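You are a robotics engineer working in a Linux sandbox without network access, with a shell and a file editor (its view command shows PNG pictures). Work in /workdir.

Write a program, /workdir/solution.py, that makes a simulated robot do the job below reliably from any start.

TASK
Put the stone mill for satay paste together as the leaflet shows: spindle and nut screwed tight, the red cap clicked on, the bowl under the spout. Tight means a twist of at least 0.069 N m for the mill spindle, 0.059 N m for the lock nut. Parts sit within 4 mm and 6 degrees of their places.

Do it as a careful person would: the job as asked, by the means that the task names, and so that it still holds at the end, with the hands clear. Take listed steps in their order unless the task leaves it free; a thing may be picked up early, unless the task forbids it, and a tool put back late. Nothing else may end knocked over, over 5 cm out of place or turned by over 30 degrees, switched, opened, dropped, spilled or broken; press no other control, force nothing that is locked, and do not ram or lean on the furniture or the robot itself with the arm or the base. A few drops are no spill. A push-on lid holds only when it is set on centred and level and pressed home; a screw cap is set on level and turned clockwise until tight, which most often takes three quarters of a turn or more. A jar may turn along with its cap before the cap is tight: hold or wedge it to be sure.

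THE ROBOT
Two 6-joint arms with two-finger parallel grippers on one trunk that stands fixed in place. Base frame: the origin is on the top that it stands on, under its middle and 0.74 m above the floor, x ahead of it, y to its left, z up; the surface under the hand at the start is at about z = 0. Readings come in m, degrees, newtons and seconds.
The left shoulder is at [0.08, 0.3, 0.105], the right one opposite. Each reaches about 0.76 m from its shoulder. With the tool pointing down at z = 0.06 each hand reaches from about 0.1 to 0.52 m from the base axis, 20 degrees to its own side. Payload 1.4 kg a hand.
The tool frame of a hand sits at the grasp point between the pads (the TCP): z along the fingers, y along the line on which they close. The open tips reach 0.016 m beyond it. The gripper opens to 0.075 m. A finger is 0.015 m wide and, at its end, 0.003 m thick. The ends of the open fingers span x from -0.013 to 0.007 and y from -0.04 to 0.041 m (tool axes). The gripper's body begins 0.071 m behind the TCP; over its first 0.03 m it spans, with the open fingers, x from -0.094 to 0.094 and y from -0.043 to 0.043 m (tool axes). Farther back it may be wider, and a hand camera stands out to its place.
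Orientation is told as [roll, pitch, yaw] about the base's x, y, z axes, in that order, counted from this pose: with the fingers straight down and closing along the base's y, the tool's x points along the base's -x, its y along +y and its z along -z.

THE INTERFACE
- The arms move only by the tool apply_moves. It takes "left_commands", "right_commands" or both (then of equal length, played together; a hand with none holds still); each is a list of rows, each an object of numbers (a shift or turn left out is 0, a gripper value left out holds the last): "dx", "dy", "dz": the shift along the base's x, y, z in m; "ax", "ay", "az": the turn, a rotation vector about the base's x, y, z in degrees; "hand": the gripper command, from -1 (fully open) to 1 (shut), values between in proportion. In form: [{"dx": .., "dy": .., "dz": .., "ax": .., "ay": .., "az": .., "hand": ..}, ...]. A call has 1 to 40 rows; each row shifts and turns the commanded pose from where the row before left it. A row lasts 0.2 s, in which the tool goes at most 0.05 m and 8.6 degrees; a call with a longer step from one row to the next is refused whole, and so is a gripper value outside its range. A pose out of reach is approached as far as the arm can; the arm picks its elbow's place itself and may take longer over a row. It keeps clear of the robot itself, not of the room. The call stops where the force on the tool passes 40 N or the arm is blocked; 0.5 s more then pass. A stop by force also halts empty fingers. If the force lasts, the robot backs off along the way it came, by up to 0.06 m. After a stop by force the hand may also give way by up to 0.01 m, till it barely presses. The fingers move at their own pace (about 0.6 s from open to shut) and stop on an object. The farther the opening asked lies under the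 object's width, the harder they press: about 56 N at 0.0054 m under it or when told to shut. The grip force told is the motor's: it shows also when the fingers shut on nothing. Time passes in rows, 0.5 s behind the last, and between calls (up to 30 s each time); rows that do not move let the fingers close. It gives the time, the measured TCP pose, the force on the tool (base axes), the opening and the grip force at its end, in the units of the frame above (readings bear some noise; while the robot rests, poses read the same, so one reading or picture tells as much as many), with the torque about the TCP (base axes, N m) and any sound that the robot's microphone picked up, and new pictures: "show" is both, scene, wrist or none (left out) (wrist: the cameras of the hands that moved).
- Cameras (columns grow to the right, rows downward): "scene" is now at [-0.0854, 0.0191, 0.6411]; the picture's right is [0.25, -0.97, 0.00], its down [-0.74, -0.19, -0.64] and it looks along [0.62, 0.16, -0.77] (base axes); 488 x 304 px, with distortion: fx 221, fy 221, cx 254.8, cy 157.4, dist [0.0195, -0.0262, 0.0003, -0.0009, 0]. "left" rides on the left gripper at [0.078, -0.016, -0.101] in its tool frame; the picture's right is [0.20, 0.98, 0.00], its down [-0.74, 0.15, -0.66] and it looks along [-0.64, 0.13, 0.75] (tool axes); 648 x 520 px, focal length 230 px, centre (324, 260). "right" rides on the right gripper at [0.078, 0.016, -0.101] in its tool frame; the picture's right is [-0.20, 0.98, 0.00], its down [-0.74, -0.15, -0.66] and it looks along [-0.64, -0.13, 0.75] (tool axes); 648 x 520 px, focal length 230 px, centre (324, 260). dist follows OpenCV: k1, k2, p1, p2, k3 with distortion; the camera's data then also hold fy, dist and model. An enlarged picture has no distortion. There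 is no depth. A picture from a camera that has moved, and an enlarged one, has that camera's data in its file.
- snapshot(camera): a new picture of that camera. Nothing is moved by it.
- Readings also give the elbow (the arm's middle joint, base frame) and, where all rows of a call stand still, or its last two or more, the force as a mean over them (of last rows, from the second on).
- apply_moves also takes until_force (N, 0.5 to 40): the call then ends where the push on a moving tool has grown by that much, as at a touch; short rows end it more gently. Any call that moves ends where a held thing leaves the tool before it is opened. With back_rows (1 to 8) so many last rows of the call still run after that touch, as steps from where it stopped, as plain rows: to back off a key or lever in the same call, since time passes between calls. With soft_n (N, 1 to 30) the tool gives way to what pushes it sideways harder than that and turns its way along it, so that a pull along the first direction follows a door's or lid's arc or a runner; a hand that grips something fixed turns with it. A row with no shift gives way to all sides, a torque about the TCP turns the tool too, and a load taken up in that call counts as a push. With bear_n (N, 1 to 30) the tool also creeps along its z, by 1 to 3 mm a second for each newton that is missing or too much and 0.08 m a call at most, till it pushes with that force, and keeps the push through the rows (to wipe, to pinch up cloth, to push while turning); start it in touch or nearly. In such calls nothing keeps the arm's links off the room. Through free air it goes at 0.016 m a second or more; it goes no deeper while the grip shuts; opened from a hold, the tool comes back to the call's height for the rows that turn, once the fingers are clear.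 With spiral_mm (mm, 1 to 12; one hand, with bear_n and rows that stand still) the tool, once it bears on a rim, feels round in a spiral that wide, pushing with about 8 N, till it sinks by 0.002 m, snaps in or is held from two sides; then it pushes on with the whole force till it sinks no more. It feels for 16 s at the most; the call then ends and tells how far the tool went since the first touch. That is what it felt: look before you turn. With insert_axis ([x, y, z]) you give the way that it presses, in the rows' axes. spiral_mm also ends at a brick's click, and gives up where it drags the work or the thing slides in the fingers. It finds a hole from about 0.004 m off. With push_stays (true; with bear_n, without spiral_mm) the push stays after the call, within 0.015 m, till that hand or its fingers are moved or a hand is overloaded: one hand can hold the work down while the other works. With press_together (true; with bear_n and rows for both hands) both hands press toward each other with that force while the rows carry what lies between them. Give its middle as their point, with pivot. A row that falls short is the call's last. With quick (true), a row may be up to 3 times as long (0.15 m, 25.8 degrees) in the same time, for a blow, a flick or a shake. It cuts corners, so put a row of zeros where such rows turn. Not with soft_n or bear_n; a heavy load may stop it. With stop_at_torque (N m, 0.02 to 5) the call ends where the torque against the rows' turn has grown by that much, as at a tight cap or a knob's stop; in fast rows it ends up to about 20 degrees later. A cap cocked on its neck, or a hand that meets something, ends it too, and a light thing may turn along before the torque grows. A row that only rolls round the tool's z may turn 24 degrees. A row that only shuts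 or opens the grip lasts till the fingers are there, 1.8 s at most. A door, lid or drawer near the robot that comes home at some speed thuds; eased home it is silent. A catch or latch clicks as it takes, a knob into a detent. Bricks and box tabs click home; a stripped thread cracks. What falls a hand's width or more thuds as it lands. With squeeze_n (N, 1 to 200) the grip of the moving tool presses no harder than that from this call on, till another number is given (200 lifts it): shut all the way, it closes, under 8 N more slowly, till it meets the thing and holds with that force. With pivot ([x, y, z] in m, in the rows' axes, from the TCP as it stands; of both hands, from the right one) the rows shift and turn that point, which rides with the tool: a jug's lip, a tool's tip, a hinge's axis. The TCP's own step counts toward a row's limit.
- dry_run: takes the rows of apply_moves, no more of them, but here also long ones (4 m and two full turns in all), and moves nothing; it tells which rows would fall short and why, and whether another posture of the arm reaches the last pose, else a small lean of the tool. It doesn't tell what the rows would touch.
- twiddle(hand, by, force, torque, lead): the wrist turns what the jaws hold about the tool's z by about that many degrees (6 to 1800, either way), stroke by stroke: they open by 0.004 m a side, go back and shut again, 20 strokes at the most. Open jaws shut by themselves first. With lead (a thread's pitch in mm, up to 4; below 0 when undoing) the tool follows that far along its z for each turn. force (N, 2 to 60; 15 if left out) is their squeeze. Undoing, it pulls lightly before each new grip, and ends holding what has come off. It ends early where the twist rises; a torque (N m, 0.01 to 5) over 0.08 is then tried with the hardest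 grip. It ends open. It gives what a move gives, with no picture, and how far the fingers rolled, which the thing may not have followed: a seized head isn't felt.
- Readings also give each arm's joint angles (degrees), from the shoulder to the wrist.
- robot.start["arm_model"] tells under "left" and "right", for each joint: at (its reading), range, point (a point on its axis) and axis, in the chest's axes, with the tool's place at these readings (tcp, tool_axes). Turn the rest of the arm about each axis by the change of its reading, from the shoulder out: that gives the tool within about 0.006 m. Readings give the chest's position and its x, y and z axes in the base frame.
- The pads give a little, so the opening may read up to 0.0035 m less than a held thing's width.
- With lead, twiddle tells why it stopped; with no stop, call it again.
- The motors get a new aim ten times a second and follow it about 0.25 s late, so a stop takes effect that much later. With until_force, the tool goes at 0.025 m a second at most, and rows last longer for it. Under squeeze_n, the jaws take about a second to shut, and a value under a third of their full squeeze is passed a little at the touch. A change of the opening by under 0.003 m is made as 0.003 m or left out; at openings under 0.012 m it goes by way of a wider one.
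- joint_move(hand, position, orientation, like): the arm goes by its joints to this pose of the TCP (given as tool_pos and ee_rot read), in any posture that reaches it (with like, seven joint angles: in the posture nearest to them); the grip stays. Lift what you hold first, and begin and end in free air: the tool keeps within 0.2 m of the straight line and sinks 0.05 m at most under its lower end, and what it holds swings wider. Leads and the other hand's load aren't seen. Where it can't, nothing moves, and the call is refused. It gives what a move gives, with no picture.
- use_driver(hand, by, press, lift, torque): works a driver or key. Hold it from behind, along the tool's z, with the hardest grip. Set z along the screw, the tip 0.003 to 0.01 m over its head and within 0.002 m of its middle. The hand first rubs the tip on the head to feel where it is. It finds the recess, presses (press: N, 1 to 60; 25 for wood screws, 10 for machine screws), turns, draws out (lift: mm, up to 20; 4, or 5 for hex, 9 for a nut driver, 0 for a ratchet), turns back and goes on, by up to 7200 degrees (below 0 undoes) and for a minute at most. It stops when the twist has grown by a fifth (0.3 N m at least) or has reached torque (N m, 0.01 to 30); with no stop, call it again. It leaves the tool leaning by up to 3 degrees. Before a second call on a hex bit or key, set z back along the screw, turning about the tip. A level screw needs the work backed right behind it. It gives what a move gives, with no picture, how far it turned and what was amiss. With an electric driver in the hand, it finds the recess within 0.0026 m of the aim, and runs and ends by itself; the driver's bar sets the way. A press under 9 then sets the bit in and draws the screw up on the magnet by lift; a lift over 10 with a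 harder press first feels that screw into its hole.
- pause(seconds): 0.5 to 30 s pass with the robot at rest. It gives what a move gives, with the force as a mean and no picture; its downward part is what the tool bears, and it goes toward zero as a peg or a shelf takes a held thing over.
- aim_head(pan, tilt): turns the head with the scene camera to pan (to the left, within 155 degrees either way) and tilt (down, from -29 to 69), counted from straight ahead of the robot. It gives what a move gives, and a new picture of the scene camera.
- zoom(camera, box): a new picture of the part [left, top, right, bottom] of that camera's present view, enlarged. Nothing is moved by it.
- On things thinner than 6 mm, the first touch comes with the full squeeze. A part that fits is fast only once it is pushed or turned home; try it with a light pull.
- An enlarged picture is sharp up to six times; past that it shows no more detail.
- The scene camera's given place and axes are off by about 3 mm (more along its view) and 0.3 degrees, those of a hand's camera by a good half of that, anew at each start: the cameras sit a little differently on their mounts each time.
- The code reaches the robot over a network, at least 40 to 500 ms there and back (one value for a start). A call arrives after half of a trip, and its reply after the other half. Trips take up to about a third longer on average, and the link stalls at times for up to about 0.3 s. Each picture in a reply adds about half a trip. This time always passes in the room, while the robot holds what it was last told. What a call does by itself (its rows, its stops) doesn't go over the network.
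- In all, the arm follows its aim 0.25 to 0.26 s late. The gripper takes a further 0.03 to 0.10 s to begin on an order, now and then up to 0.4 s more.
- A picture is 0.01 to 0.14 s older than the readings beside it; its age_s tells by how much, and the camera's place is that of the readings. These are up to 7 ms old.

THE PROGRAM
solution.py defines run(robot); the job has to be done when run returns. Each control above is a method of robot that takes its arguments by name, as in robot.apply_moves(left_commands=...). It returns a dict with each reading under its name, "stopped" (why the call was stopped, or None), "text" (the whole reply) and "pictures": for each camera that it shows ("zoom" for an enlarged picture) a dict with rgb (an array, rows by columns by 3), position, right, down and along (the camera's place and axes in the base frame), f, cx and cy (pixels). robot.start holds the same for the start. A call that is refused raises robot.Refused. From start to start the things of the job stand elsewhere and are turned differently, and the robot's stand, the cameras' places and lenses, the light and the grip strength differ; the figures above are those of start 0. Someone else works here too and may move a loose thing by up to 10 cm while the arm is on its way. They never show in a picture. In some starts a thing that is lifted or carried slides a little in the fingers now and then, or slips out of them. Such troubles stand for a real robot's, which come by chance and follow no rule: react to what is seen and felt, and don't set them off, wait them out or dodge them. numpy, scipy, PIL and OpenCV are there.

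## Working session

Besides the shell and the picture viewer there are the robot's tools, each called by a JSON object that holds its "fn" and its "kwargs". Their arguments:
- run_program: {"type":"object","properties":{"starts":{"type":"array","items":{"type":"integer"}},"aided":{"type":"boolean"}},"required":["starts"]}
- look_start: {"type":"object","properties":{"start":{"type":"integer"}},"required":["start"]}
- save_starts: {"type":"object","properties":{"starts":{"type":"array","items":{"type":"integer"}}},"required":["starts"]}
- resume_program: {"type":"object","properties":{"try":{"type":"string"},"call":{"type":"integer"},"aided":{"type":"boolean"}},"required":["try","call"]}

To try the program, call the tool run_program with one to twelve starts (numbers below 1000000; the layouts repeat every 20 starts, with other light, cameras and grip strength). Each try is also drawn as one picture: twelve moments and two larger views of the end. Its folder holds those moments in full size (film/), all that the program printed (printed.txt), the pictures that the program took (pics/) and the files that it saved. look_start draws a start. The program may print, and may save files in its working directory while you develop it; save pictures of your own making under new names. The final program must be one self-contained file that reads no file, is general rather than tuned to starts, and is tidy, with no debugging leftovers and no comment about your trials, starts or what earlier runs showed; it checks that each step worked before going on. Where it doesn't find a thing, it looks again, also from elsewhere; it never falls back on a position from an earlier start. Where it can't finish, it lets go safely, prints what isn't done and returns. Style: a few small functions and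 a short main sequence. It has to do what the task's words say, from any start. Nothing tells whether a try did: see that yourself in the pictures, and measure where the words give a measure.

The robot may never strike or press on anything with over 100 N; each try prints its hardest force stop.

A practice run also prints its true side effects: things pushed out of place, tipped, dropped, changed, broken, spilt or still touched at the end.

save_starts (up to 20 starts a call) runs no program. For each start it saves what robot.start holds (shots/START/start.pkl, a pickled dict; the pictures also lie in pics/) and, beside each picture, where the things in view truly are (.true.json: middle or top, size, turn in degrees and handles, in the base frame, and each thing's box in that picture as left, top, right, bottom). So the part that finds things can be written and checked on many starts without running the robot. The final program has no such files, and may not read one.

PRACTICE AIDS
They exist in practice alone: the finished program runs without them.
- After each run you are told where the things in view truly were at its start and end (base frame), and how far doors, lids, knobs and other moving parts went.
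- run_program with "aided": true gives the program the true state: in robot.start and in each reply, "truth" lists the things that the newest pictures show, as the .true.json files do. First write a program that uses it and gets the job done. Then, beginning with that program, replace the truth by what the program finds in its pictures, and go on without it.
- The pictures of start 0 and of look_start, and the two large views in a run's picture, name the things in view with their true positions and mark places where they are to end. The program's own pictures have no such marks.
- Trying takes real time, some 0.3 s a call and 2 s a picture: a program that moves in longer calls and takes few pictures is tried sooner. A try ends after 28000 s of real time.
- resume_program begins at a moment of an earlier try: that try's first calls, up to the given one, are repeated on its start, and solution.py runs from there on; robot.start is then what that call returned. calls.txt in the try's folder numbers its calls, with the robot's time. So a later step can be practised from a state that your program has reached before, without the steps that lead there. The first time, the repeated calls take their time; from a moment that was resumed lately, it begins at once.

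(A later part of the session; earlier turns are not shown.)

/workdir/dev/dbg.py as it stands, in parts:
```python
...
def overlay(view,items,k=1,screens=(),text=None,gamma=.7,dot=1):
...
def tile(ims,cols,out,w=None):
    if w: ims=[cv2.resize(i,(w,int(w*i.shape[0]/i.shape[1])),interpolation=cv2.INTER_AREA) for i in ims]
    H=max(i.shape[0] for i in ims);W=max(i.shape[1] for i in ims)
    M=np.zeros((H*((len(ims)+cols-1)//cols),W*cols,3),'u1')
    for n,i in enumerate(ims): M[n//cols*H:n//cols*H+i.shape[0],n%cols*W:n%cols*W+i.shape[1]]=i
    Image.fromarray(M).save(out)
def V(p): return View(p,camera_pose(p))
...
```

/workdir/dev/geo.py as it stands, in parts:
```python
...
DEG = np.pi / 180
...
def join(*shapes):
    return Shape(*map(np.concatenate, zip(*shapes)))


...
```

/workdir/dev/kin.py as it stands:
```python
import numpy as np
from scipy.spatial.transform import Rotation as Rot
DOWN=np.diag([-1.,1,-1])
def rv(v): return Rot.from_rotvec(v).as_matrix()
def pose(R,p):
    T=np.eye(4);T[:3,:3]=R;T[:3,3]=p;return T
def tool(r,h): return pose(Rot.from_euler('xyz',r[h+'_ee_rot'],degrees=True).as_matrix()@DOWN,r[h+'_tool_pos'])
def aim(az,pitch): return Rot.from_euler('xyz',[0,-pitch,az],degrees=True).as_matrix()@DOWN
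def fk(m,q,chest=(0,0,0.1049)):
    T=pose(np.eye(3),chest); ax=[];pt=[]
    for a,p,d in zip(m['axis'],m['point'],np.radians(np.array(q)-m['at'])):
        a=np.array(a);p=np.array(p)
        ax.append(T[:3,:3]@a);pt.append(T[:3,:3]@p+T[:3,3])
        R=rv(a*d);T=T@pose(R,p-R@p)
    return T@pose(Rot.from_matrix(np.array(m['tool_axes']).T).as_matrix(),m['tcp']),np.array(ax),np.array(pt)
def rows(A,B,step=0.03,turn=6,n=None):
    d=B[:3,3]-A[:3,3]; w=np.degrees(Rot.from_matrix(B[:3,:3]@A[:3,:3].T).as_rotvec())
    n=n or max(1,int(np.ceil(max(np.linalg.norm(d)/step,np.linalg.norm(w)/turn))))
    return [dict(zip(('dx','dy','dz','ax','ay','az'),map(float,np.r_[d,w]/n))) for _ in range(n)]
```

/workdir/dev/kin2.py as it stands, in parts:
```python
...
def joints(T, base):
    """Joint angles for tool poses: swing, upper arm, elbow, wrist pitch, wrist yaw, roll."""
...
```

{"fn": "run_program", "kwargs": {"starts": [5,7,10,11,12,13,14,15,16,17,18,19], "aided": true}}

```text
start 5: the program ran to its end; ended at 135 s after 115 calls; force stops 0; side effects: none; picture: runs/008_start5/film.png
truly, at the start (base frame, m): brass bearing ring middle [0.274, 0.185, 0.019], turned -90.0 degrees; upper millstone middle [0.399, 0.256, 0.034], turned -64.0 degrees; crank arm middle [0.17, -0.192, 0.039], turned 119.0 degrees; drive peg middle [0.506, 0.338, 0.036], turned -88.0 degrees; white washer middle [0.274, 0.12, 0.018], turned -90.0 degrees; crank grip middle [0.491, -0.372, 0.033], turned 180.0 degrees; small blue bowl middle [0.361, -0.386, 0.025], turned -112.0 degrees; mill spindle middle [0.474, 0.345, 0.055], turned -90.0 degrees; lock nut middle [0.227, 0.187, 0.016], turned 63.0 degrees; grip cap middle [0.235, -0.076, 0.016], turned 38.0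 degrees; stone mill base middle [0.414, -0.02, 0.054], turned -90.0 degrees; stone mill board middle [0.374, -0.015, 0.014], turned -90.0 degrees; stone mill leaflet middle [0.669, -0.015, 0.133], turned -90.0 degrees
truly, at the end (base frame, m): brass bearing ring middle [0.274, 0.185, 0.019], turned -90.0 degrees; upper millstone middle [0.399, 0.256, 0.034], turned -64.0 degrees; crank arm middle [0.17, -0.192, 0.039], turned 119.0 degrees; drive peg middle [0.506, 0.338, 0.036], turned -88.0 degrees; white washer middle [0.274, 0.12, 0.018], turned -90.0 degrees; crank grip middle [0.491, -0.372, 0.033], turned 180.0 degrees; feed hopper middle [0.528, 0.425, 0.03], turned -146.0 degrees; small blue bowl middle [0.361, -0.386, 0.025], turned -112.0 degrees; mill spindle middle [0.474, 0.345, 0.055], turned -90.0 degrees; lock nut middle [0.227, 0.187, 0.016], turned 63.0 degrees; grip cap middle [0.235, -0.076, 0.016], turned 38.0 degrees; stone mill base middle [0.414, -0.02, 0.054], turned -90.0 degrees; stone mill board middle [0.374, -0.015, 0.014], turned -90.0 degrees; stone mill leaflet middle [0.669, -0.015, 0.133], turned -90.0 degrees
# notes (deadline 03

start 7: the program ran to its end; ended at 103 s after 115 calls; force stops 0; side effects: none; picture: runs/008_start7/film.png
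truly, at the start (base frame, m): brass bearing ring middle [0.274, 0.285, 0.019], turned -90.0 degrees; upper millstone middle [0.409, 0.357, 0.034], turned -6.0 degrees; crank arm middle [0.203, -0.177, 0.044], turned -78.0 degrees; drive peg middle [0.484, 0.491, 0.036], turned -166.0 degrees; white washer middle [0.274, 0.22, 0.018], turned -90.0 degrees; crank grip middle [0.47, -0.105, 0.033], turned 90.0 degrees; feed hopper middle [0.512, 0.28, 0.039], turned -4.0 degrees; small blue bowl middle [0.41, -0.226, 0.025], turned -9.0 degrees; mill spindle middle [0.474, 0.445, 0.055], turned -90.0 degrees; lock nut middle [0.217, 0.214, 0.016], turned -155.0 degrees; grip cap middle [0.154, 0.071, 0.007], turned 11.0 degrees; fire extinguisher middle [-0.199, 0.609, 0.02], turned 0.0 degrees; stone mill base middle [0.414, 0.08, 0.054], turned -90.0 degrees; stone mill board middle [0.374, 0.085, 0.014], turned -90.0 degrees; stone mill leaflet middle [0.664, 0.037, 0.133], turned -90.0 degrees
truly, at the end (base frame, m): brass bearing ring middle [0.274, 0.285, 0.019], turned -90.0 degrees; upper millstone middle [0.409, 0.357, 0.034], turned -6.0 degrees; crank arm middle [0.203, -0.177, 0.044], turned -78.0 degrees; drive peg middle [0.484, 0.491, 0.036], turned -166.0 degrees; white washer middle [0.274, 0.22, 0.018], turned -90.0 degrees; crank grip middle [0.47, -0.105, 0.033], turned 90.0 degrees; feed hopper middle [0.512, 0.28, 0.039], turned -4.0 degrees; small blue bowl middle [0.41, -0.226, 0.025], turned -9.0 degrees; mill spindle middle [0.474, 0.445, 0.055], turned -90.0 degrees; lock nut middle [0.217, 0.214, 0.016], turned -155.0 degrees; grip cap middle [0.154, 0.071, 0.007], turned 11.0 degrees; stone mill base middle [0.414, 0.08, 0.054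], turned -90.0 degrees; stone mill board middle [0.374, 0.085, 0.014], turned -90.0 degrees; stone mill leaflet middle [0.664, 0.037, 0.133], turned -90.0 degrees
# notes (deadline 03

start 10: the program ran to its end; ended at 146 s after 115 calls; force stops 0; side effects: none; picture: runs/008_start10/film.png
truly, at the start (base frame, m): brass bearing ring middle [0.274, 0.185, 0.019], turned -90.0 degrees; upper millstone middle [0.305, 0.345, 0.034], turned 22.0 degrees; crank arm middle [0.226, -0.275, 0.044], turned -175.0 degrees; drive peg middle [0.441, 0.284, 0.036], turned -109.0 degrees; white washer middle [0.274, 0.12, 0.018], turned -90.0 degrees; crank grip middle [0.539, -0.238, 0.033], turned 127.0 degrees; small blue bowl middle [0.447, -0.374, 0.025], turned -112.0 degrees; mill spindle middle [0.474, 0.345, 0.055], turned -90.0 degrees; lock nut middle [0.311, -0.212, 0.016], turned 45.0 degrees; grip cap middle [0.236, -0.155, 0.016], turned 130.0 degrees; stone mill base middle [0.414, -0.02, 0.054], turned -90.0 degrees; stone mill board middle [0.374, -0.015, 0.014], turned -90.0 degrees; stone mill leaflet middle [0.669, -0.015, 0.133], turned -90.0 degrees
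truly, at the end (base frame, m): brass bearing ring middle [0.274, 0.185, 0.019], turned -90.0 degrees; upper millstone middle [0.305, 0.345, 0.034], turned 22.0 degrees; crank arm middle [0.226, -0.275, 0.044], turned -175.0 degrees; drive peg middle [0.441, 0.284, 0.036], turned -109.0 degrees; white washer middle [0.274, 0.12, 0.018], turned -90.0 degrees; crank grip middle [0.539, -0.238, 0.033], turned 127.0 degrees; feed hopper middle [0.505, 0.402, 0.03], turned -105.0 degrees; small blue bowl middle [0.447, -0.374, 0.025], turned -112.0 degrees; mill spindle middle [0.474, 0.345, 0.055], turned -90.0 degrees; lock nut middle [0.311, -0.212, 0.016], turned 45.0 degrees; grip cap middle [0.236, -0.155, 0.016], turned 130.0 degrees; stone mill base middle [0.414, -0.02, 0.054], turned -90.0 degrees; stone mill board middle [0.374, -0.015, 0.014], turned -90.0 degrees; stone mill leaflet middle [0.669, -0.015, 0.133], turned -90.0 degrees
# notes (deadline 03

start 11: the program ran to its end; ended at 108 s after 115 calls; force stops 0; side effects: none; picture: runs/008_start11/film.png
truly, at the start (base frame, m): brass bearing ring middle [0.274, 0.185, 0.019], turned -90.0 degrees; upper millstone middle [0.332, 0.347, 0.034], turned -65.0 degrees; crank arm middle [0.233, -0.285, 0.048], turned 126.0 degrees; drive peg middle [0.523, 0.337, 0.036], turned 172.0 degrees; white washer middle [0.274, 0.12, 0.018], turned -90.0 degrees; crank grip middle [0.353, -0.263, 0.033], turned -179.0 degrees; feed hopper middle [0.225, 0.253, 0.039], turned 171.0 degrees; small blue bowl middle [0.42, -0.217, 0.025], turned -92.0 degrees; mill spindle middle [0.474, 0.345, 0.055], turned -90.0 degrees; lock nut middle [0.285, 0.018, 0.016], turned 21.0 degrees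; grip cap middle [0.27, -0.153, 0.016], turned -35.0 degrees; stone mill base middle [0.414, -0.02, 0.054], turned -90.0 degrees; stone mill board middle [0.374, -0.015, 0.014], turned -90.0 degrees; stone mill leaflet middle [0.662, 0.032, 0.133], turned -91.0 degrees
truly, at the end (base frame, m): brass bearing ring middle [0.274, 0.185, 0.019], turned -90.0 degrees; upper millstone middle [0.332, 0.347, 0.034], turned -65.0 degrees; crank arm middle [0.233, -0.285, 0.048], turned 126.0 degrees; drive peg middle [0.523, 0.337, 0.036], turned 172.0 degrees; white washer middle [0.274, 0.12, 0.018], turned -90.0 degrees; crank grip middle [0.353, -0.263, 0.033], turned -179.0 degrees; feed hopper middle [0.225, 0.253, 0.039], turned 171.0 degrees; small blue bowl middle [0.42, -0.217, 0.025], turned -92.0 degrees; mill spindle middle [0.474, 0.345, 0.055], turned -90.0 degrees; lock nut middle [0.285, 0.018, 0.016], turned 21.0 degrees; grip cap middle [0.27, -0.153, 0.016], turned -35.0 degrees; stone mill base middle [0.414, -0.02, 0.054], turned -90.0 degrees; stone mill board middle [0.374, -0.015, 0.014], turned -90.0 degrees; stone mill leaflet middle [0.662, 0.032, 0.133], turned -91.0 degrees
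# notes (deadline 03

start 12: the program ran to its end; ended at 98 s after 115 calls; force stops 0; side effects: none; picture: runs/008_start12/film.png
truly, at the start (base frame, m): brass bearing ring middle [0.274, 0.235, 0.019], turned -90.0 degrees; upper millstone middle [0.407, 0.292, 0.034], turned 86.0 degrees; crank arm middle [0.317, -0.204, 0.044], turned 137.0 degrees; drive peg middle [0.463, 0.191, 0.036], turned -110.0 degrees; white washer middle [0.274, 0.17, 0.018], turned -90.0 degrees; crank grip middle [0.538, -0.23, 0.033], turned -24.0 degrees; feed hopper middle [0.431, 0.478, 0.03], turned -41.0 degrees; small blue bowl middle [0.516, -0.161, 0.025], turned 113.0 degrees; lock nut middle [0.145, 0.149, 0.007], turned 54.0 degrees; grip cap middle [0.217, 0.034, 0.016], turned -125.0 degrees; stone mill base middle [0.414, 0.03, 0.054], turned -90.0 degrees; stone mill board middle [0.374, 0.035, 0.014], turned -90.0 degrees; stone mill leaflet middle [0.669, 0.035, 0.133], turned -90.0 degrees
truly, at the end (base frame, m): brass bearing ring middle [0.274, 0.235, 0.019], turned -90.0 degrees; upper millstone middle [0.407, 0.292, 0.034], turned 86.0 degrees; crank arm middle [0.317, -0.204, 0.044], turned 137.0 degrees; drive peg middle [0.463, 0.191, 0.036], turned -110.0 degrees; white washer middle [0.274, 0.17, 0.018], turned -90.0 degrees; crank grip middle [0.538, -0.23, 0.033], turned -24.0 degrees; feed hopper middle [0.431, 0.478, 0.03], turned -41.0 degrees; small blue bowl middle [0.516, -0.161, 0.025], turned 113.0 degrees; mill spindle middle [0.474, 0.395, 0.055], turned -90.0 degrees; lock nut middle [0.145, 0.149, 0.007], turned 54.0 degrees; grip cap middle [0.217, 0.034, 0.016], turned -125.0 degrees; stone mill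 base middle [0.414, 0.03, 0.054], turned -90.0 degrees; stone mill board middle [0.374, 0.035, 0.014], turned -90.0 degrees; stone mill leaflet middle [0.669, 0.035, 0.133], turned -90.0 degrees
# notes (deadline 03

start 13: the program ran to its end; ended at 95 s after 115 calls; force stops 0; side effects: none; picture: runs/008_start13/film.png
truly, at the start (base frame, m): brass bearing ring middle [0.274, 0.185, 0.019], turned -90.0 degrees; upper millstone middle [0.498, 0.421, 0.03], turned 89.0 degrees; crank arm middle [0.28, -0.149, 0.044], turned 77.0 degrees; drive peg middle [0.397, 0.43, 0.027], turned 172.0 degrees; white washer middle [0.274, 0.12, 0.018], turned -90.0 degrees; crank grip middle [0.384, -0.344, 0.033], turned -95.0 degrees; feed hopper middle [0.339, 0.262, 0.039], turned 80.0 degrees; small blue bowl middle [0.46, -0.387, 0.025], turned 175.0 degrees; mill spindle middle [0.474, 0.345, 0.055], turned -90.0 degrees; lock nut middle [0.123, 0.051, 0.007], turned 177.0 degrees; grip cap middle [0.159, -0.019, 0.007], turned 14.0 degrees; stone mill base middle [0.414, -0.02, 0.054], turned -90.0 degrees; stone mill board middle [0.374, -0.015, 0.014], turned -90.0 degrees; stone mill leaflet middle [0.661, -0.005, 0.133], turned -89.0 degrees
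truly, at the end (base frame, m): brass bearing ring middle [0.274, 0.185, 0.019], turned -90.0 degrees; upper millstone middle [0.498, 0.421, 0.03], turned 89.0 degrees; crank arm middle [0.28, -0.149, 0.044], turned 77.0 degrees; drive peg middle [0.397, 0.43, 0.027], turned 172.0 degrees; white washer middle [0.274, 0.12, 0.018], turned -90.0 degrees; crank grip middle [0.384, -0.344, 0.033], turned -95.0 degrees; feed hopper middle [0.339, 0.262, 0.039], turned 80.0 degrees; small blue bowl middle [0.46, -0.387, 0.025], turned 175.0 degrees; mill spindle middle [0.474, 0.345, 0.055], turned -90.0 degrees; lock nut middle [0.123, 0.051, 0.007], turned 177.0 degrees; grip cap middle [0.159, -0.019, 0.007], turned 14.0 degrees; stone mill base middle [0.414, -0.02, 0.054], turned -90.0 degrees; stone mill board middle [0.374, -0.015, 0.014], turned -90.0 degrees; stone mill leaflet middle [0.661, -0.005, 0.133], turned -89.0 degrees
# notes (deadline 03

start 14: the program ran to its end; ended at 144 s after 115 calls; force stops 0; side effects: none; picture: runs/008_start14/film.png
truly, at the start (base frame, m): brass bearing ring middle [0.274, 0.135, 0.019], turned -90.0 degrees; upper millstone middle [0.346, 0.342, 0.034], turned 134.0 degrees; crank arm middle [0.261, -0.286, 0.049], turned 11.0 degrees; drive peg middle [0.506, 0.291, 0.036], turned -142.0 degrees; white washer middle [0.274, 0.07, 0.018], turned -90.0 degrees; crank grip middle [0.51, -0.269, 0.033], turned -169.0 degrees; feed hopper middle [0.391, 0.129, 0.039], turned 135.0 degrees; small blue bowl middle [0.386, -0.372, 0.025], turned 17.0 degrees; mill spindle middle [0.474, 0.295, 0.055], turned -90.0 degrees; lock nut middle [0.243, 0.188, 0.016], turned -49.0 degrees; grip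 cap middle [0.218, -0.138, 0.016], turned 147.0 degrees; stone mill base middle [0.414, -0.07, 0.054], turned -90.0 degrees; stone mill board middle [0.374, -0.065, 0.014], turned -90.0 degrees; stone mill leaflet middle [0.664, -0.004, 0.133], turned -89.0 degrees
truly, at the end (base frame, m): brass bearing ring middle [0.274, 0.135, 0.019], turned -90.0 degrees; upper millstone middle [0.346, 0.342, 0.034], turned 134.0 degrees; crank arm middle [0.261, -0.286, 0.049], turned 11.0 degrees; drive peg middle [0.506, 0.291, 0.036], turned -142.0 degrees; white washer middle [0.274, 0.07, 0.018], turned -90.0 degrees; crank grip middle [0.51, -0.269, 0.033], turned -169.0 degrees; feed hopper middle [0.391, 0.129, 0.039], turned 135.0 degrees; small blue bowl middle [0.386, -0.372, 0.025], turned 17.0 degrees; mill spindle middle [0.474, 0.295, 0.055], turned -90.0 degrees; lock nut middle [0.243, 0.188, 0.016], turned -49.0 degrees; grip cap middle [0.218, -0.138, 0.016], turned 147.0 degrees; stone mill base middle [0.414, -0.07, 0.054], turned -90.0 degrees; stone mill board middle [0.374, -0.065, 0.014], turned -90.0 degrees; stone mill leaflet middle [0.664, -0.004, 0.133], turned -89.0 degrees
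# notes (deadline 03

start 15: the program ran to its end; ended at 121 s after 115 calls; force stops 0; side effects: none; picture: runs/008_start15/film.png
truly, at the start (base frame, m): brass bearing ring middle [0.224, 0.135, 0.019], turned -90.0 degrees; upper millstone middle [0.224, 0.282, 0.034], turned 73.0 degrees; crank arm middle [0.197, -0.003, 0.044], turned -23.0 degrees; drive peg middle [0.3, 0.14, 0.036], turned 38.0 degrees; white washer middle [0.224, 0.07, 0.018], turned -90.0 degrees; crank grip middle [0.482, -0.106, 0.033], turned 89.0 degrees; feed hopper middle [0.34, 0.19, 0.039], turned 134.0 degrees; small blue bowl middle [0.308, -0.32, 0.025], turned -80.0 degrees; mill spindle middle [0.424, 0.295, 0.055], turned -90.0 degrees; lock nut middle [0.134, 0.182, 0.013], turned 94.0 degrees; grip cap middle [0.087, -0.112, 0.007], turned -37.0 degrees; stone mill base middle [0.364, -0.07, 0.054], turned -90.0 degrees; stone mill board middle [0.324, -0.065, 0.014], turned -90.0 degrees; stone mill leaflet middle [0.611, 0.049, 0.133], turned -91.0 degrees
truly, at the end (base frame, m): brass bearing ring middle [0.224, 0.135, 0.019], turned -90.0 degrees; upper millstone middle [0.224, 0.282, 0.034], turned 73.0 degrees; crank arm middle [0.197, -0.003, 0.044], turned -23.0 degrees; drive peg middle [0.3, 0.14, 0.036], turned 38.0 degrees; white washer middle [0.224, 0.07, 0.018], turned -90.0 degrees; crank grip middle [0.482, -0.106, 0.033], turned 89.0 degrees; feed hopper middle [0.34, 0.19, 0.039], turned 134.0 degrees; small blue bowl middle [0.308, -0.32, 0.025], turned -80.0 degrees; mill spindle middle [0.424, 0.295, 0.055], turned -90.0 degrees; lock nut middle [0.134, 0.182, 0.013], turned 94.0 degrees; grip cap middle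 [0.087, -0.112, 0.007], turned -37.0 degrees; stone mill base middle [0.364, -0.07, 0.054], turned -90.0 degrees; stone mill board middle [0.324, -0.065, 0.014], turned -90.0 degrees; stone mill leaflet middle [0.611, 0.049, 0.133], turned -91.0 degrees
# notes (deadline 03

start 16: the program ran to its end; ended at 108 s after 115 calls; force stops 0; side effects: none; picture: runs/008_start16/film.png
truly, at the start (base frame, m): brass bearing ring middle [0.274, 0.185, 0.019], turned -90.0 degrees; upper millstone middle [0.31, 0.374, 0.034], turned -178.0 degrees; crank arm middle [0.275, -0.257, 0.051], turned 81.0 degrees; white washer middle [0.274, 0.12, 0.018], turned -90.0 degrees; crank grip middle [0.471, -0.268, 0.033], turned 106.0 degrees; feed hopper middle [0.379, 0.176, 0.039], turned -144.0 degrees; small blue bowl middle [0.388, -0.279, 0.025], turned 81.0 degrees; mill spindle middle [0.474, 0.345, 0.055], turned -90.0 degrees; lock nut middle [0.324, 0.215, 0.016], turned 83.0 degrees; grip cap middle [0.232, -0.154, 0.016], turned -104.0 degrees; stone mill base middle [0.414, -0.02, 0.054], turned -90.0 degrees; stone mill board middle [0.374, -0.015, 0.014], turned -90.0 degrees; stone mill leaflet middle [0.661, -0.069, 0.133], turned -91.0 degrees
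truly, at the end (base frame, m): brass bearing ring middle [0.274, 0.185, 0.019], turned -90.0 degrees; upper millstone middle [0.31, 0.374, 0.034], turned -178.0 degrees; crank arm middle [0.275, -0.257, 0.051], turned 81.0 degrees; drive peg middle [0.534, 0.43, 0.027], turned -120.0 degrees; white washer middle [0.274, 0.12, 0.018], turned -90.0 degrees; crank grip middle [0.471, -0.268, 0.033], turned 106.0 degrees; feed hopper middle [0.379, 0.176, 0.039], turned -144.0 degrees; small blue bowl middle [0.388, -0.279, 0.025], turned 81.0 degrees; mill spindle middle [0.474, 0.345, 0.055], turned -90.0 degrees; lock nut middle [0.324, 0.215, 0.016], turned 83.0 degrees; grip cap middle [0.232, -0.154, 0.016], turned -104.0 degrees; stone mill base middle [0.414, -0.02, 0.054], turned -90.0 degrees; stone mill board middle [0.374, -0.015, 0.014], turned -90.0 degrees; stone mill leaflet middle [0.661, -0.069, 0.133], turned -91.0 degrees
# notes (deadline 03

start 17: the program ran to its end; ended at 114 s after 115 calls; force stops 0; side effects: none; picture: runs/008_start17/film.png
truly, at the start (base frame, m): brass bearing ring middle [0.274, 0.185, 0.019], turned -90.0 degrees; upper millstone middle [0.353, 0.334, 0.034], turned 47.0 degrees; crank arm middle [0.244, -0.205, 0.046], turned 60.0 degrees; drive peg middle [0.45, 0.183, 0.036], turned -160.0 degrees; white washer middle [0.274, 0.12, 0.018], turned -90.0 degrees; crank grip middle [0.562, -0.024, 0.025], turned -79.0 degrees; feed hopper middle [0.374, 0.192, 0.039], turned 89.0 degrees; small blue bowl middle [0.51, -0.274, 0.025], turned 144.0 degrees; mill spindle middle [0.474, 0.345, 0.055], turned -90.0 degrees; lock nut middle [0.322, 0.208, 0.016], turned 119.0 degrees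; grip cap middle [0.209, -0.062, 0.016], turned 62.0 degrees; stone mill base middle [0.414, -0.02, 0.054], turned -90.0 degrees; stone mill board middle [0.374, -0.015, 0.014], turned -90.0 degrees; stone mill leaflet middle [0.669, -0.015, 0.133], turned -90.0 degrees
truly, at the end (base frame, m): brass bearing ring middle [0.274, 0.185, 0.019], turned -90.0 degrees; upper millstone middle [0.353, 0.334, 0.034], turned 47.0 degrees; crank arm middle [0.244, -0.205, 0.046], turned 60.0 degrees; drive peg middle [0.45, 0.183, 0.036], turned -160.0 degrees; white washer middle [0.274, 0.12, 0.018], turned -90.0 degrees; crank grip middle [0.562, -0.024, 0.025], turned -79.0 degrees; feed hopper middle [0.374, 0.192, 0.039], turned 89.0 degrees; small blue bowl middle [0.51, -0.274, 0.025], turned 144.0 degrees; mill spindle middle [0.474, 0.345, 0.055], turned -90.0 degrees; lock nut middle [0.322, 0.208, 0.016], turned 119.0 degrees; grip cap middle [0.209, -0.062, 0.016], turned 62.0 degrees; stone mill base middle [0.414, -0.02, 0.054], turned -90.0 degrees; stone mill board middle [0.374, -0.015, 0.014], turned -90.0 degrees; stone mill leaflet middle [0.669, -0.015, 0.133], turned -90.0 degrees
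# notes (deadline 03

start 18: the program ran to its end; ended at 136 s after 115 calls; force stops 0; side effects: none; picture: runs/008_start18/film.png
truly, at the start (base frame, m): brass bearing ring middle [0.274, 0.235, 0.019], turned -90.0 degrees; upper millstone middle [0.322, 0.369, 0.034], turned -103.0 degrees; crank arm middle [0.197, -0.172, 0.043], turned -154.0 degrees; drive peg middle [0.436, 0.479, 0.027], turned 156.0 degrees; white washer middle [0.274, 0.17, 0.018], turned -90.0 degrees; crank grip middle [0.372, -0.332, 0.033], turned 80.0 degrees; feed hopper middle [0.551, 0.337, 0.03], turned 14.0 degrees; small blue bowl middle [0.53, -0.253, 0.025], turned 115.0 degrees; mill spindle middle [0.474, 0.395, 0.055], turned -90.0 degrees; lock nut middle [0.194, 0.176, 0.009], turned -165.0 degrees; grip cap middle [0.255, -0.065, 0.016], turned -156.0 degrees; stone mill base middle [0.414, 0.03, 0.054], turned -90.0 degrees; stone mill board middle [0.374, 0.035, 0.014], turned -90.0 degrees; fire extinguisher middle [-0.199, 0.559, 0.02], turned 0.0 degrees; stone mill leaflet middle [0.669, 0.029, 0.133], turned -90.0 degrees
truly, at the end (base frame, m): brass bearing ring middle [0.274, 0.235, 0.019], turned -90.0 degrees; upper millstone middle [0.322, 0.369, 0.034], turned -103.0 degrees; crank arm middle [0.197, -0.172, 0.043], turned -154.0 degrees; drive peg middle [0.436, 0.479, 0.027], turned 156.0 degrees; white washer middle [0.274, 0.17, 0.018], turned -90.0 degrees; crank grip middle [0.372, -0.332, 0.033], turned 80.0 degrees; feed hopper middle [0.551, 0.337, 0.03], turned 14.0 degrees; small blue bowl middle [0.53, -0.253, 0.025], turned 115.0 degrees; mill spindle middle [0.474, 0.395, 0.055], turned -90.0 degrees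; lock nut middle [0.194, 0.176, 0.009], turned -165.0 degrees; grip cap middle [0.255, -0.065, 0.016], turned -156.0 degrees; stone mill base middle [0.414, 0.03, 0.054], turned -90.0 degrees; stone mill board middle [0.374, 0.035, 0.014], turned -90.0 degrees; stone mill leaflet middle [0.669, 0.029, 0.133], turned -90.0 degrees
# notes (deadline 03

start 19: the program ran to its end; ended at 96 s after 115 calls; force stops 0; side effects: none; picture: runs/008_start19/film.png
truly, at the start (base frame, m): brass bearing ring middle [0.274, 0.285, 0.019], turned -90.0 degrees; upper millstone middle [0.234, 0.385, 0.034], turned 38.0 degrees; crank arm middle [0.167, -0.188, 0.035], turned -100.0 degrees; drive peg middle [0.542, 0.379, 0.036], turned 104.0 degrees; white washer middle [0.274, 0.22, 0.018], turned -90.0 degrees; crank grip middle [0.463, -0.144, 0.033], turned -72.0 degrees; feed hopper middle [0.456, 0.526, 0.03], turned 57.0 degrees; small blue bowl middle [0.498, -0.249, 0.025], turned -127.0 degrees; mill spindle middle [0.474, 0.445, 0.055], turned -90.0 degrees; lock nut middle [0.288, -0.111, 0.016], turned 42.0 degrees; grip cap middle [0.251, -0.013, 0.016], turned -151.0 degrees; fire extinguisher middle [-0.199, 0.609, 0.02], turned 0.0 degrees; stone mill base middle [0.414, 0.08, 0.054], turned -90.0 degrees; stone mill board middle [0.374, 0.085, 0.014], turned -90.0 degrees; stone mill leaflet middle [0.665, 0.041, 0.133], turned -92.0 degrees
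truly, at the end (base frame, m): brass bearing ring middle [0.274, 0.285, 0.019], turned -90.0 degrees; upper millstone middle [0.234, 0.385, 0.034], turned 38.0 degrees; crank arm middle [0.167, -0.188, 0.035], turned -100.0 degrees; drive peg middle [0.542, 0.379, 0.036], turned 104.0 degrees; white washer middle [0.274, 0.22, 0.018], turned -90.0 degrees; crank grip middle [0.463, -0.144, 0.033], turned -72.0 degrees; feed hopper middle [0.456, 0.526, 0.03], turned 57.0 degrees; small blue bowl middle [0.498, -0.249, 0.025], turned -127.0 degrees; mill spindle middle [0.474, 0.445, 0.055], turned -90.0 degrees; lock nut middle [0.288, -0.111, 0.016], turned 42.0 degrees; grip cap middle [0.251, -0.013, 0.016], turned -151.0 degrees; stone mill base middle [0.414, 0.08, 0.054], turned -90.0 degrees; stone mill board middle [0.374, 0.085, 0.014], turned -90.0 degrees; stone mill leaflet middle [0.665, 0.041, 0.133], turned -92.0 degrees
# notes (deadline 03
```

```bash
cd /workdir && cat dev/kin2.py >> dev/geo.py && cat > dev/b4.py <<'E'
from dbg import *
import kin
import matplotlib
E
cat > dev/b4.py <<'E'
from dbg import *
import kin
base=np.array([.06,.3,0])
im=np.full((6*150,1600,3),255,'u1')
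for n,s in enumerate((5,7,10,11,12,13,14,15,16,17,18,19)):
    log=pickle.load(open(f'runs/008_start{s}/log.pkl','rb'))
    L=[(t,r) for t,r in log if t in('step','wait')]
    c=np.array([joints(r['cmd'],base) for t,r in L])/DEG; q=np.array([joints(kin.tool(r,'left'),base) for t,r in L])/DEG
    e=c-q
    print(s,' '.join('%5.2f±%.2f'%((e[a:b,j].max()+e[a:b,j].min())/2,np.ptp(e[a:b,j])/2) for j in range(6) for a,b in((0,44),(44,88))), 'creep',np.abs([q[i]-q[i-1] for i in range(88) if L[i][0]=='wait']).max(0))
    if n<2:
      for j in range(6):
        for a,b in ((0,44),(44,88)):
          for y,col in((c,(255,0,0)),(q,(0,0,255))):
            p=np.c_[n*800+np.arange(a,b)*9,j*150+75-(y[a:b,j]-c[a:b,j].mean())*35].astype('i4'); cv2.polylines(im,[p],0,col,1,cv2.LINE_AA)
Image.fromarray(im).save('/tmp/a.png')
E
python3 dev/b4.py
```

```text
5  0.01±0.24 -0.05±0.34  0.29±0.50  0.19±0.30 -0.12±0.66  0.12±0.39 -0.10±0.65  0.03±0.44  0.09±0.41  0.19±0.46  0.09±0.31  0.19±0.54 creep [0.14 0.03 0.08 0.1  0.12 0.12]
7  0.01±0.29 -0.12±0.29 -0.30±0.44 -0.07±0.33  0.27±0.33  0.14±0.31 -0.12±0.48 -0.06±0.36  0.08±0.36  0.20±0.43  0.02±0.36 -0.26±0.46 creep [0.1  0.05 0.04 0.05 0.11 0.17]
10 -0.13±0.52  0.06±0.42 -0.02±0.39 -0.05±0.32  0.15±0.47  0.07±0.35  0.07±0.47 -0.10±0.49  0.11±0.51  0.13±0.50 -0.12±0.58 -0.14±0.49 creep [0.25 0.12 0.2  0.17 0.14 0.1 ]
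11 -0.02±0.28  0.00±0.40 -0.62±0.48 -0.33±0.30  1.81±0.60  1.31±0.38 -1.44±0.54 -1.09±0.53  0.08±0.40 -0.18±0.53  0.08±0.52 -0.11±0.42 creep [0.11 0.11 0.11 0.1  0.08 0.08]
12 -0.03±0.35  0.15±0.32 -0.88±0.56 -0.59±0.33  1.99±0.87  1.22±0.34 -1.44±0.72 -0.71±0.53 -0.09±0.45 -0.20±0.41 -0.17±0.50 -0.23±0.56 creep [0.09 0.22 0.5  0.35 0.39 0.11]
13 -0.01±0.27 -0.19±0.42 -0.01±0.43  0.11±0.32 -0.11±0.58  0.01±0.37  0.10±0.49  0.02±0.33  0.01±0.46  0.31±0.46  0.07±0.36 -0.19±0.38 creep [0.11 0.12 0.17 0.16 0.13 0.11]
14 -0.16±0.24 -0.21±0.26 -1.06±0.47 -0.48±0.42  3.60±0.58  2.37±0.38 -2.70±0.56 -2.28±0.33  0.04±0.48  0.14±0.45 -0.11±0.43 -0.40±0.49 creep [0.11 0.08 0.15 0.05 0.16 0.17]
15 -0.03±0.26 -0.08±0.33 -0.11±0.38  0.12±0.49  0.29±0.40 -0.13±0.51 -0.14±0.41 -0.12±0.46 -0.00±0.44  0.10±0.40  0.04±0.46 -0.21±0.37 creep [0.17 0.06 0.06 0.06 0.09 0.16]
16 -0.07±0.26 -0.16±0.47 -1.01±0.42 -0.49±0.32  3.38±0.61  2.25±0.35 -2.41±0.72 -1.91±0.56 -0.09±0.51  0.00±0.49  0.00±0.36 -0.24±0.54 creep [0.04 0.02 0.05 0.03 0.02 0.04]
17 -0.22±0.25 -0.33±0.37 -0.09±0.32 -0.10±0.29  0.34±0.61  0.11±0.41 -0.08±0.63  0.07±0.56  0.07±0.49  0.30±0.51 -0.12±0.48 -0.39±0.58 creep [0.06 0.09 0.09 0.08 0.13 0.07]
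18 -0.06±0.28  0.04±0.35  0.09±0.49  0.10±0.38 -0.40±0.59 -0.13±0.43  0.13±0.49  0.10±0.37  0.16±0.48  0.17±0.50 -0.03±0.32  0.01±0.33 creep [0.1  0.1  0.14 0.14 0.13 0.12]
19 -0.19±0.35 -0.35±0.36 -0.05±0.61  0.06±0.36 -0.02±0.73  0.10±0.36  0.03±0.58 -0.25±0.51  0.10±0.54  0.08±0.43 -0.03±0.52 -0.38±0.41 creep [0.19 0.03 0.13 0.08 0.1  0.08]
```

View /tmp/a.png

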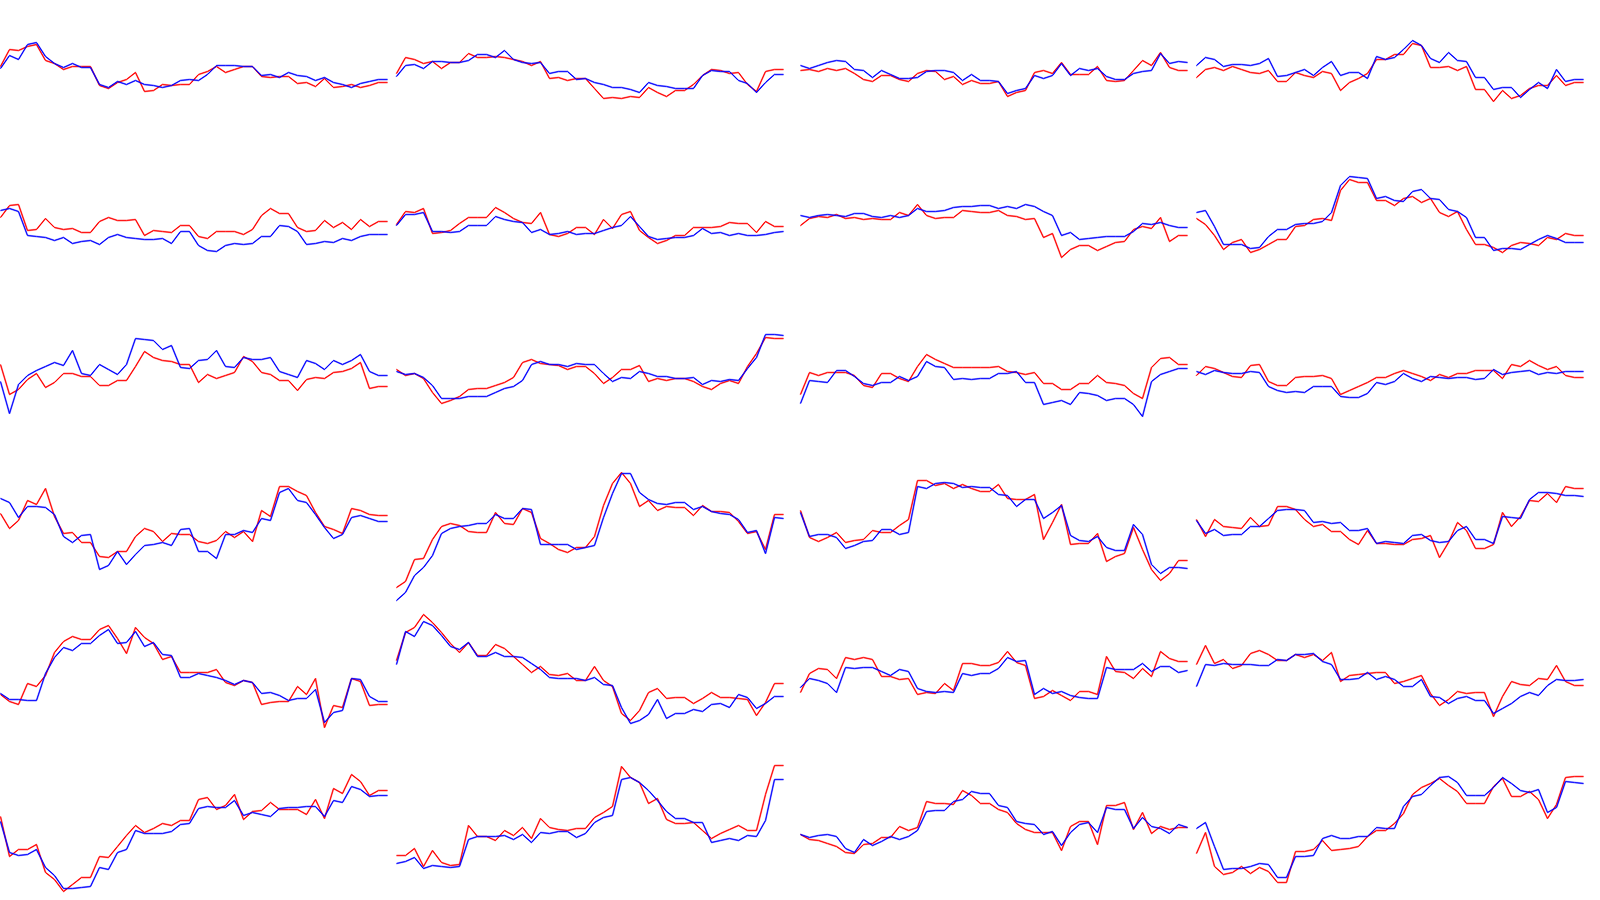

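```bash
cd /workdir && cat > dev/b5.py <<'E'
from dbg import *
import kin
base=np.array([.06,.3,0])
im=np.full((2*400,1500,3),255,'u1')
D=[]
for n,s in enumerate((5,7,10,11,12,13,14,15,16,17,18,19)):
    log=pickle.load(open(f'runs/008_start{s}/log.pkl','rb'))
    L=[(t,r) for t,r in log if t in('step','wait')]
    c=np.array([joints(r['cmd'],base) for t,r in L])/DEG; q=np.array([joints(kin.tool(r,'left'),base) for t,r in L])/DEG
    P=np.array([r['cmd'][:3,3] for t,r in L])*1e3; Q=np.array([kin.tool(r,'left')[:3,3] for t,r in L])*1e3
    for a,b in((1,44),(45,88)):
        dc=np.diff(c[a:b],axis=0);dq=np.diff(q[a:b],axis=0); e=(c-q)[a:b]; e=e-e.mean(0)
        D.append(np.c_[dc,dq,e[:-1],np.diff(P[a:b],axis=0),np.diff(Q[a:b],axis=0),((P-Q)[a:b]-(P-Q)[a:b].mean(0))[:-1]])
D=np.vstack(D)
for j in range(6):
    A=np.c_[D[:,:6],D[:,12+j]]; x=np.linalg.lstsq(A,D[:,6+j],rcond=None)[0]; print(j,x,(D[:,6+j]-A@x).std().round(3))
    o=np.array([j%3*500+250,j//3*400+200]); cv2.line(im,tuple(o-[200,-200]),tuple(o+[200,-200]),(200,200,200))
    for d in D: cv2.circle(im,tuple((o+np.array([d[j]+d[12+j]*.5,-d[6+j]])*200).astype(int).tolist()),1,(0,0,255),-1)
for j in range(3):
    A=np.c_[D[:,18:21],D[:,24+j]]; x=np.linalg.lstsq(A,D[:,21+j],rcond=None)[0]; print(j,x,(D[:,21+j]-A@x).std().round(3))
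Image.fromarray(im).save('/tmp/a.png')
E
python3 dev/b5.py
```

```text
0 [ 0.73  0.01  0.02  0.02  0.04 -0.01  0.48] 0.113
1 [ 0.01  0.54 -0.05 -0.04 -0.01  0.01  0.41] 0.113
2 [-0.    0.03  0.57  0.08  0.02 -0.01  0.49] 0.16
3 [ 0.   -0.01  0.03  0.67  0.    0.02  0.59] 0.167
4 [-0.02  0.01 -0.03 -0.03  0.65 -0.    0.49] 0.143
5 [ 0.04 -0.01  0.01  0.02  0.01  0.69  0.5 ] 0.131
0 [0.71 0.01 0.04 0.54] 0.469
1 [ 0.01  0.7  -0.01  0.43] 0.491
2 [ 0.09 -0.05  0.54  0.45] 0.635
```

View /tmp/a.png

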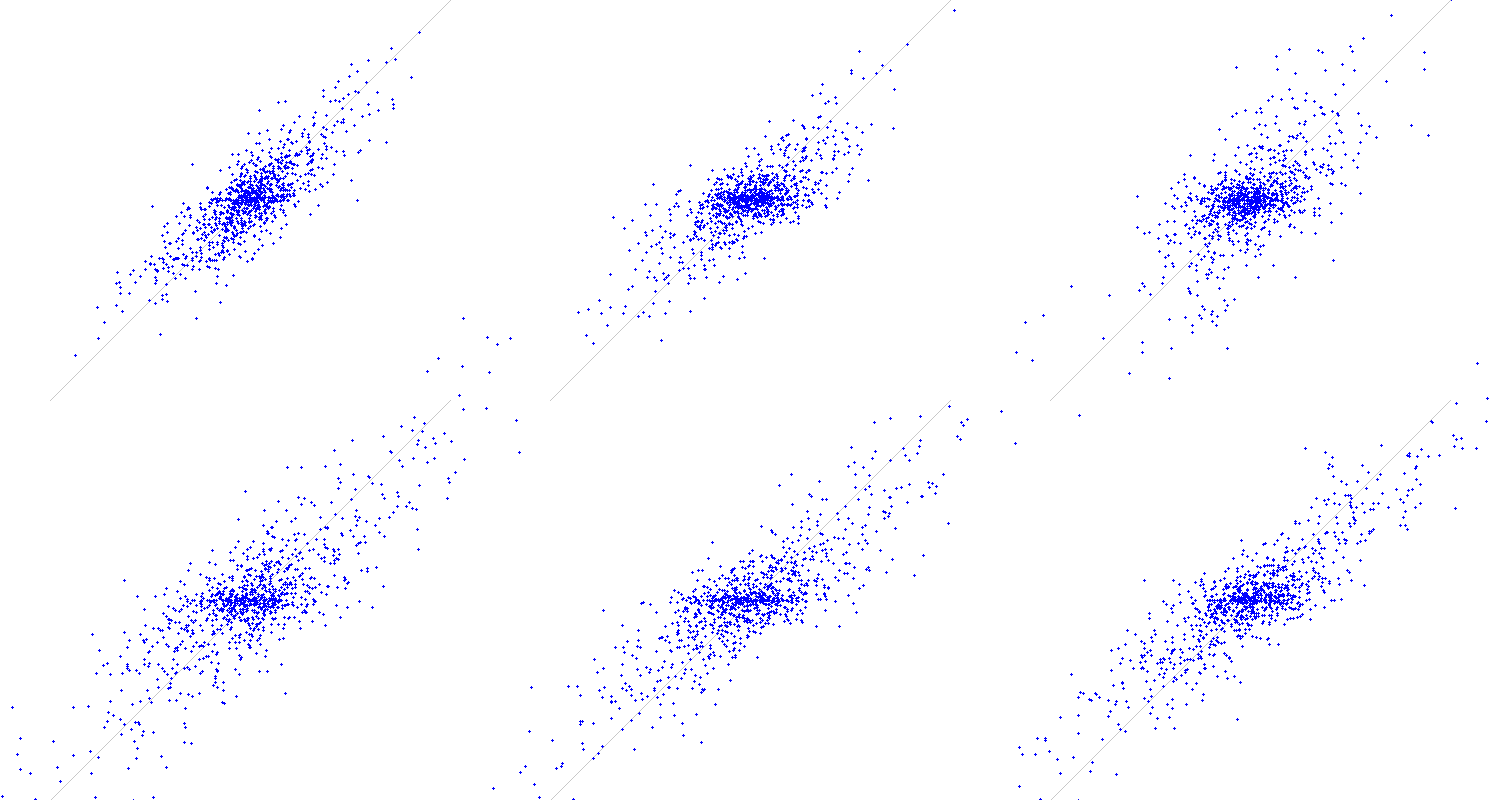

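```bash
cd /workdir
cat > dev/b6.py <<'E'
from dbg import *
import kin
ims=[]
for s in (5,13):
    log=pickle.load(open(f'runs/008_start{s}/log.pkl','rb'))
    for t,r in log:
        if t.startswith('own'): ims.append(overlay(V(r['pictures']['zoom']),[],gamma=.5)); print(r['pictures']['zoom']['f'],list(r.keys())[:6],r.get('left_opening'))
tile(ims,3,'/tmp/a.png')
E
python3 dev/b6.py
```

```text
532.7 ['stopped', 'text', '2.31 times; it has an f, cx and cy of its own', 'truth', 'pictures'] None
532.7 ['stopped', 'text', '2.31 times; it has an f, cx and cy of its own', 'truth', 'pictures'] None
532.7 ['stopped', 'text', '2.31 times; it has an f, cx and cy of its own', 'truth', 'pictures'] None
532.7 ['stopped', 'text', '2.31 times; it has an f, cx and cy of its own', 'truth', 'pictures'] None
532.7 ['stopped', 'text', '2.31 times; it has an f, cx and cy of its own', 'truth', 'pictures'] None
532.7 ['stopped', 'text', '2.31 times; it has an f, cx and cy of its own', 'truth', 'pictures'] None
```

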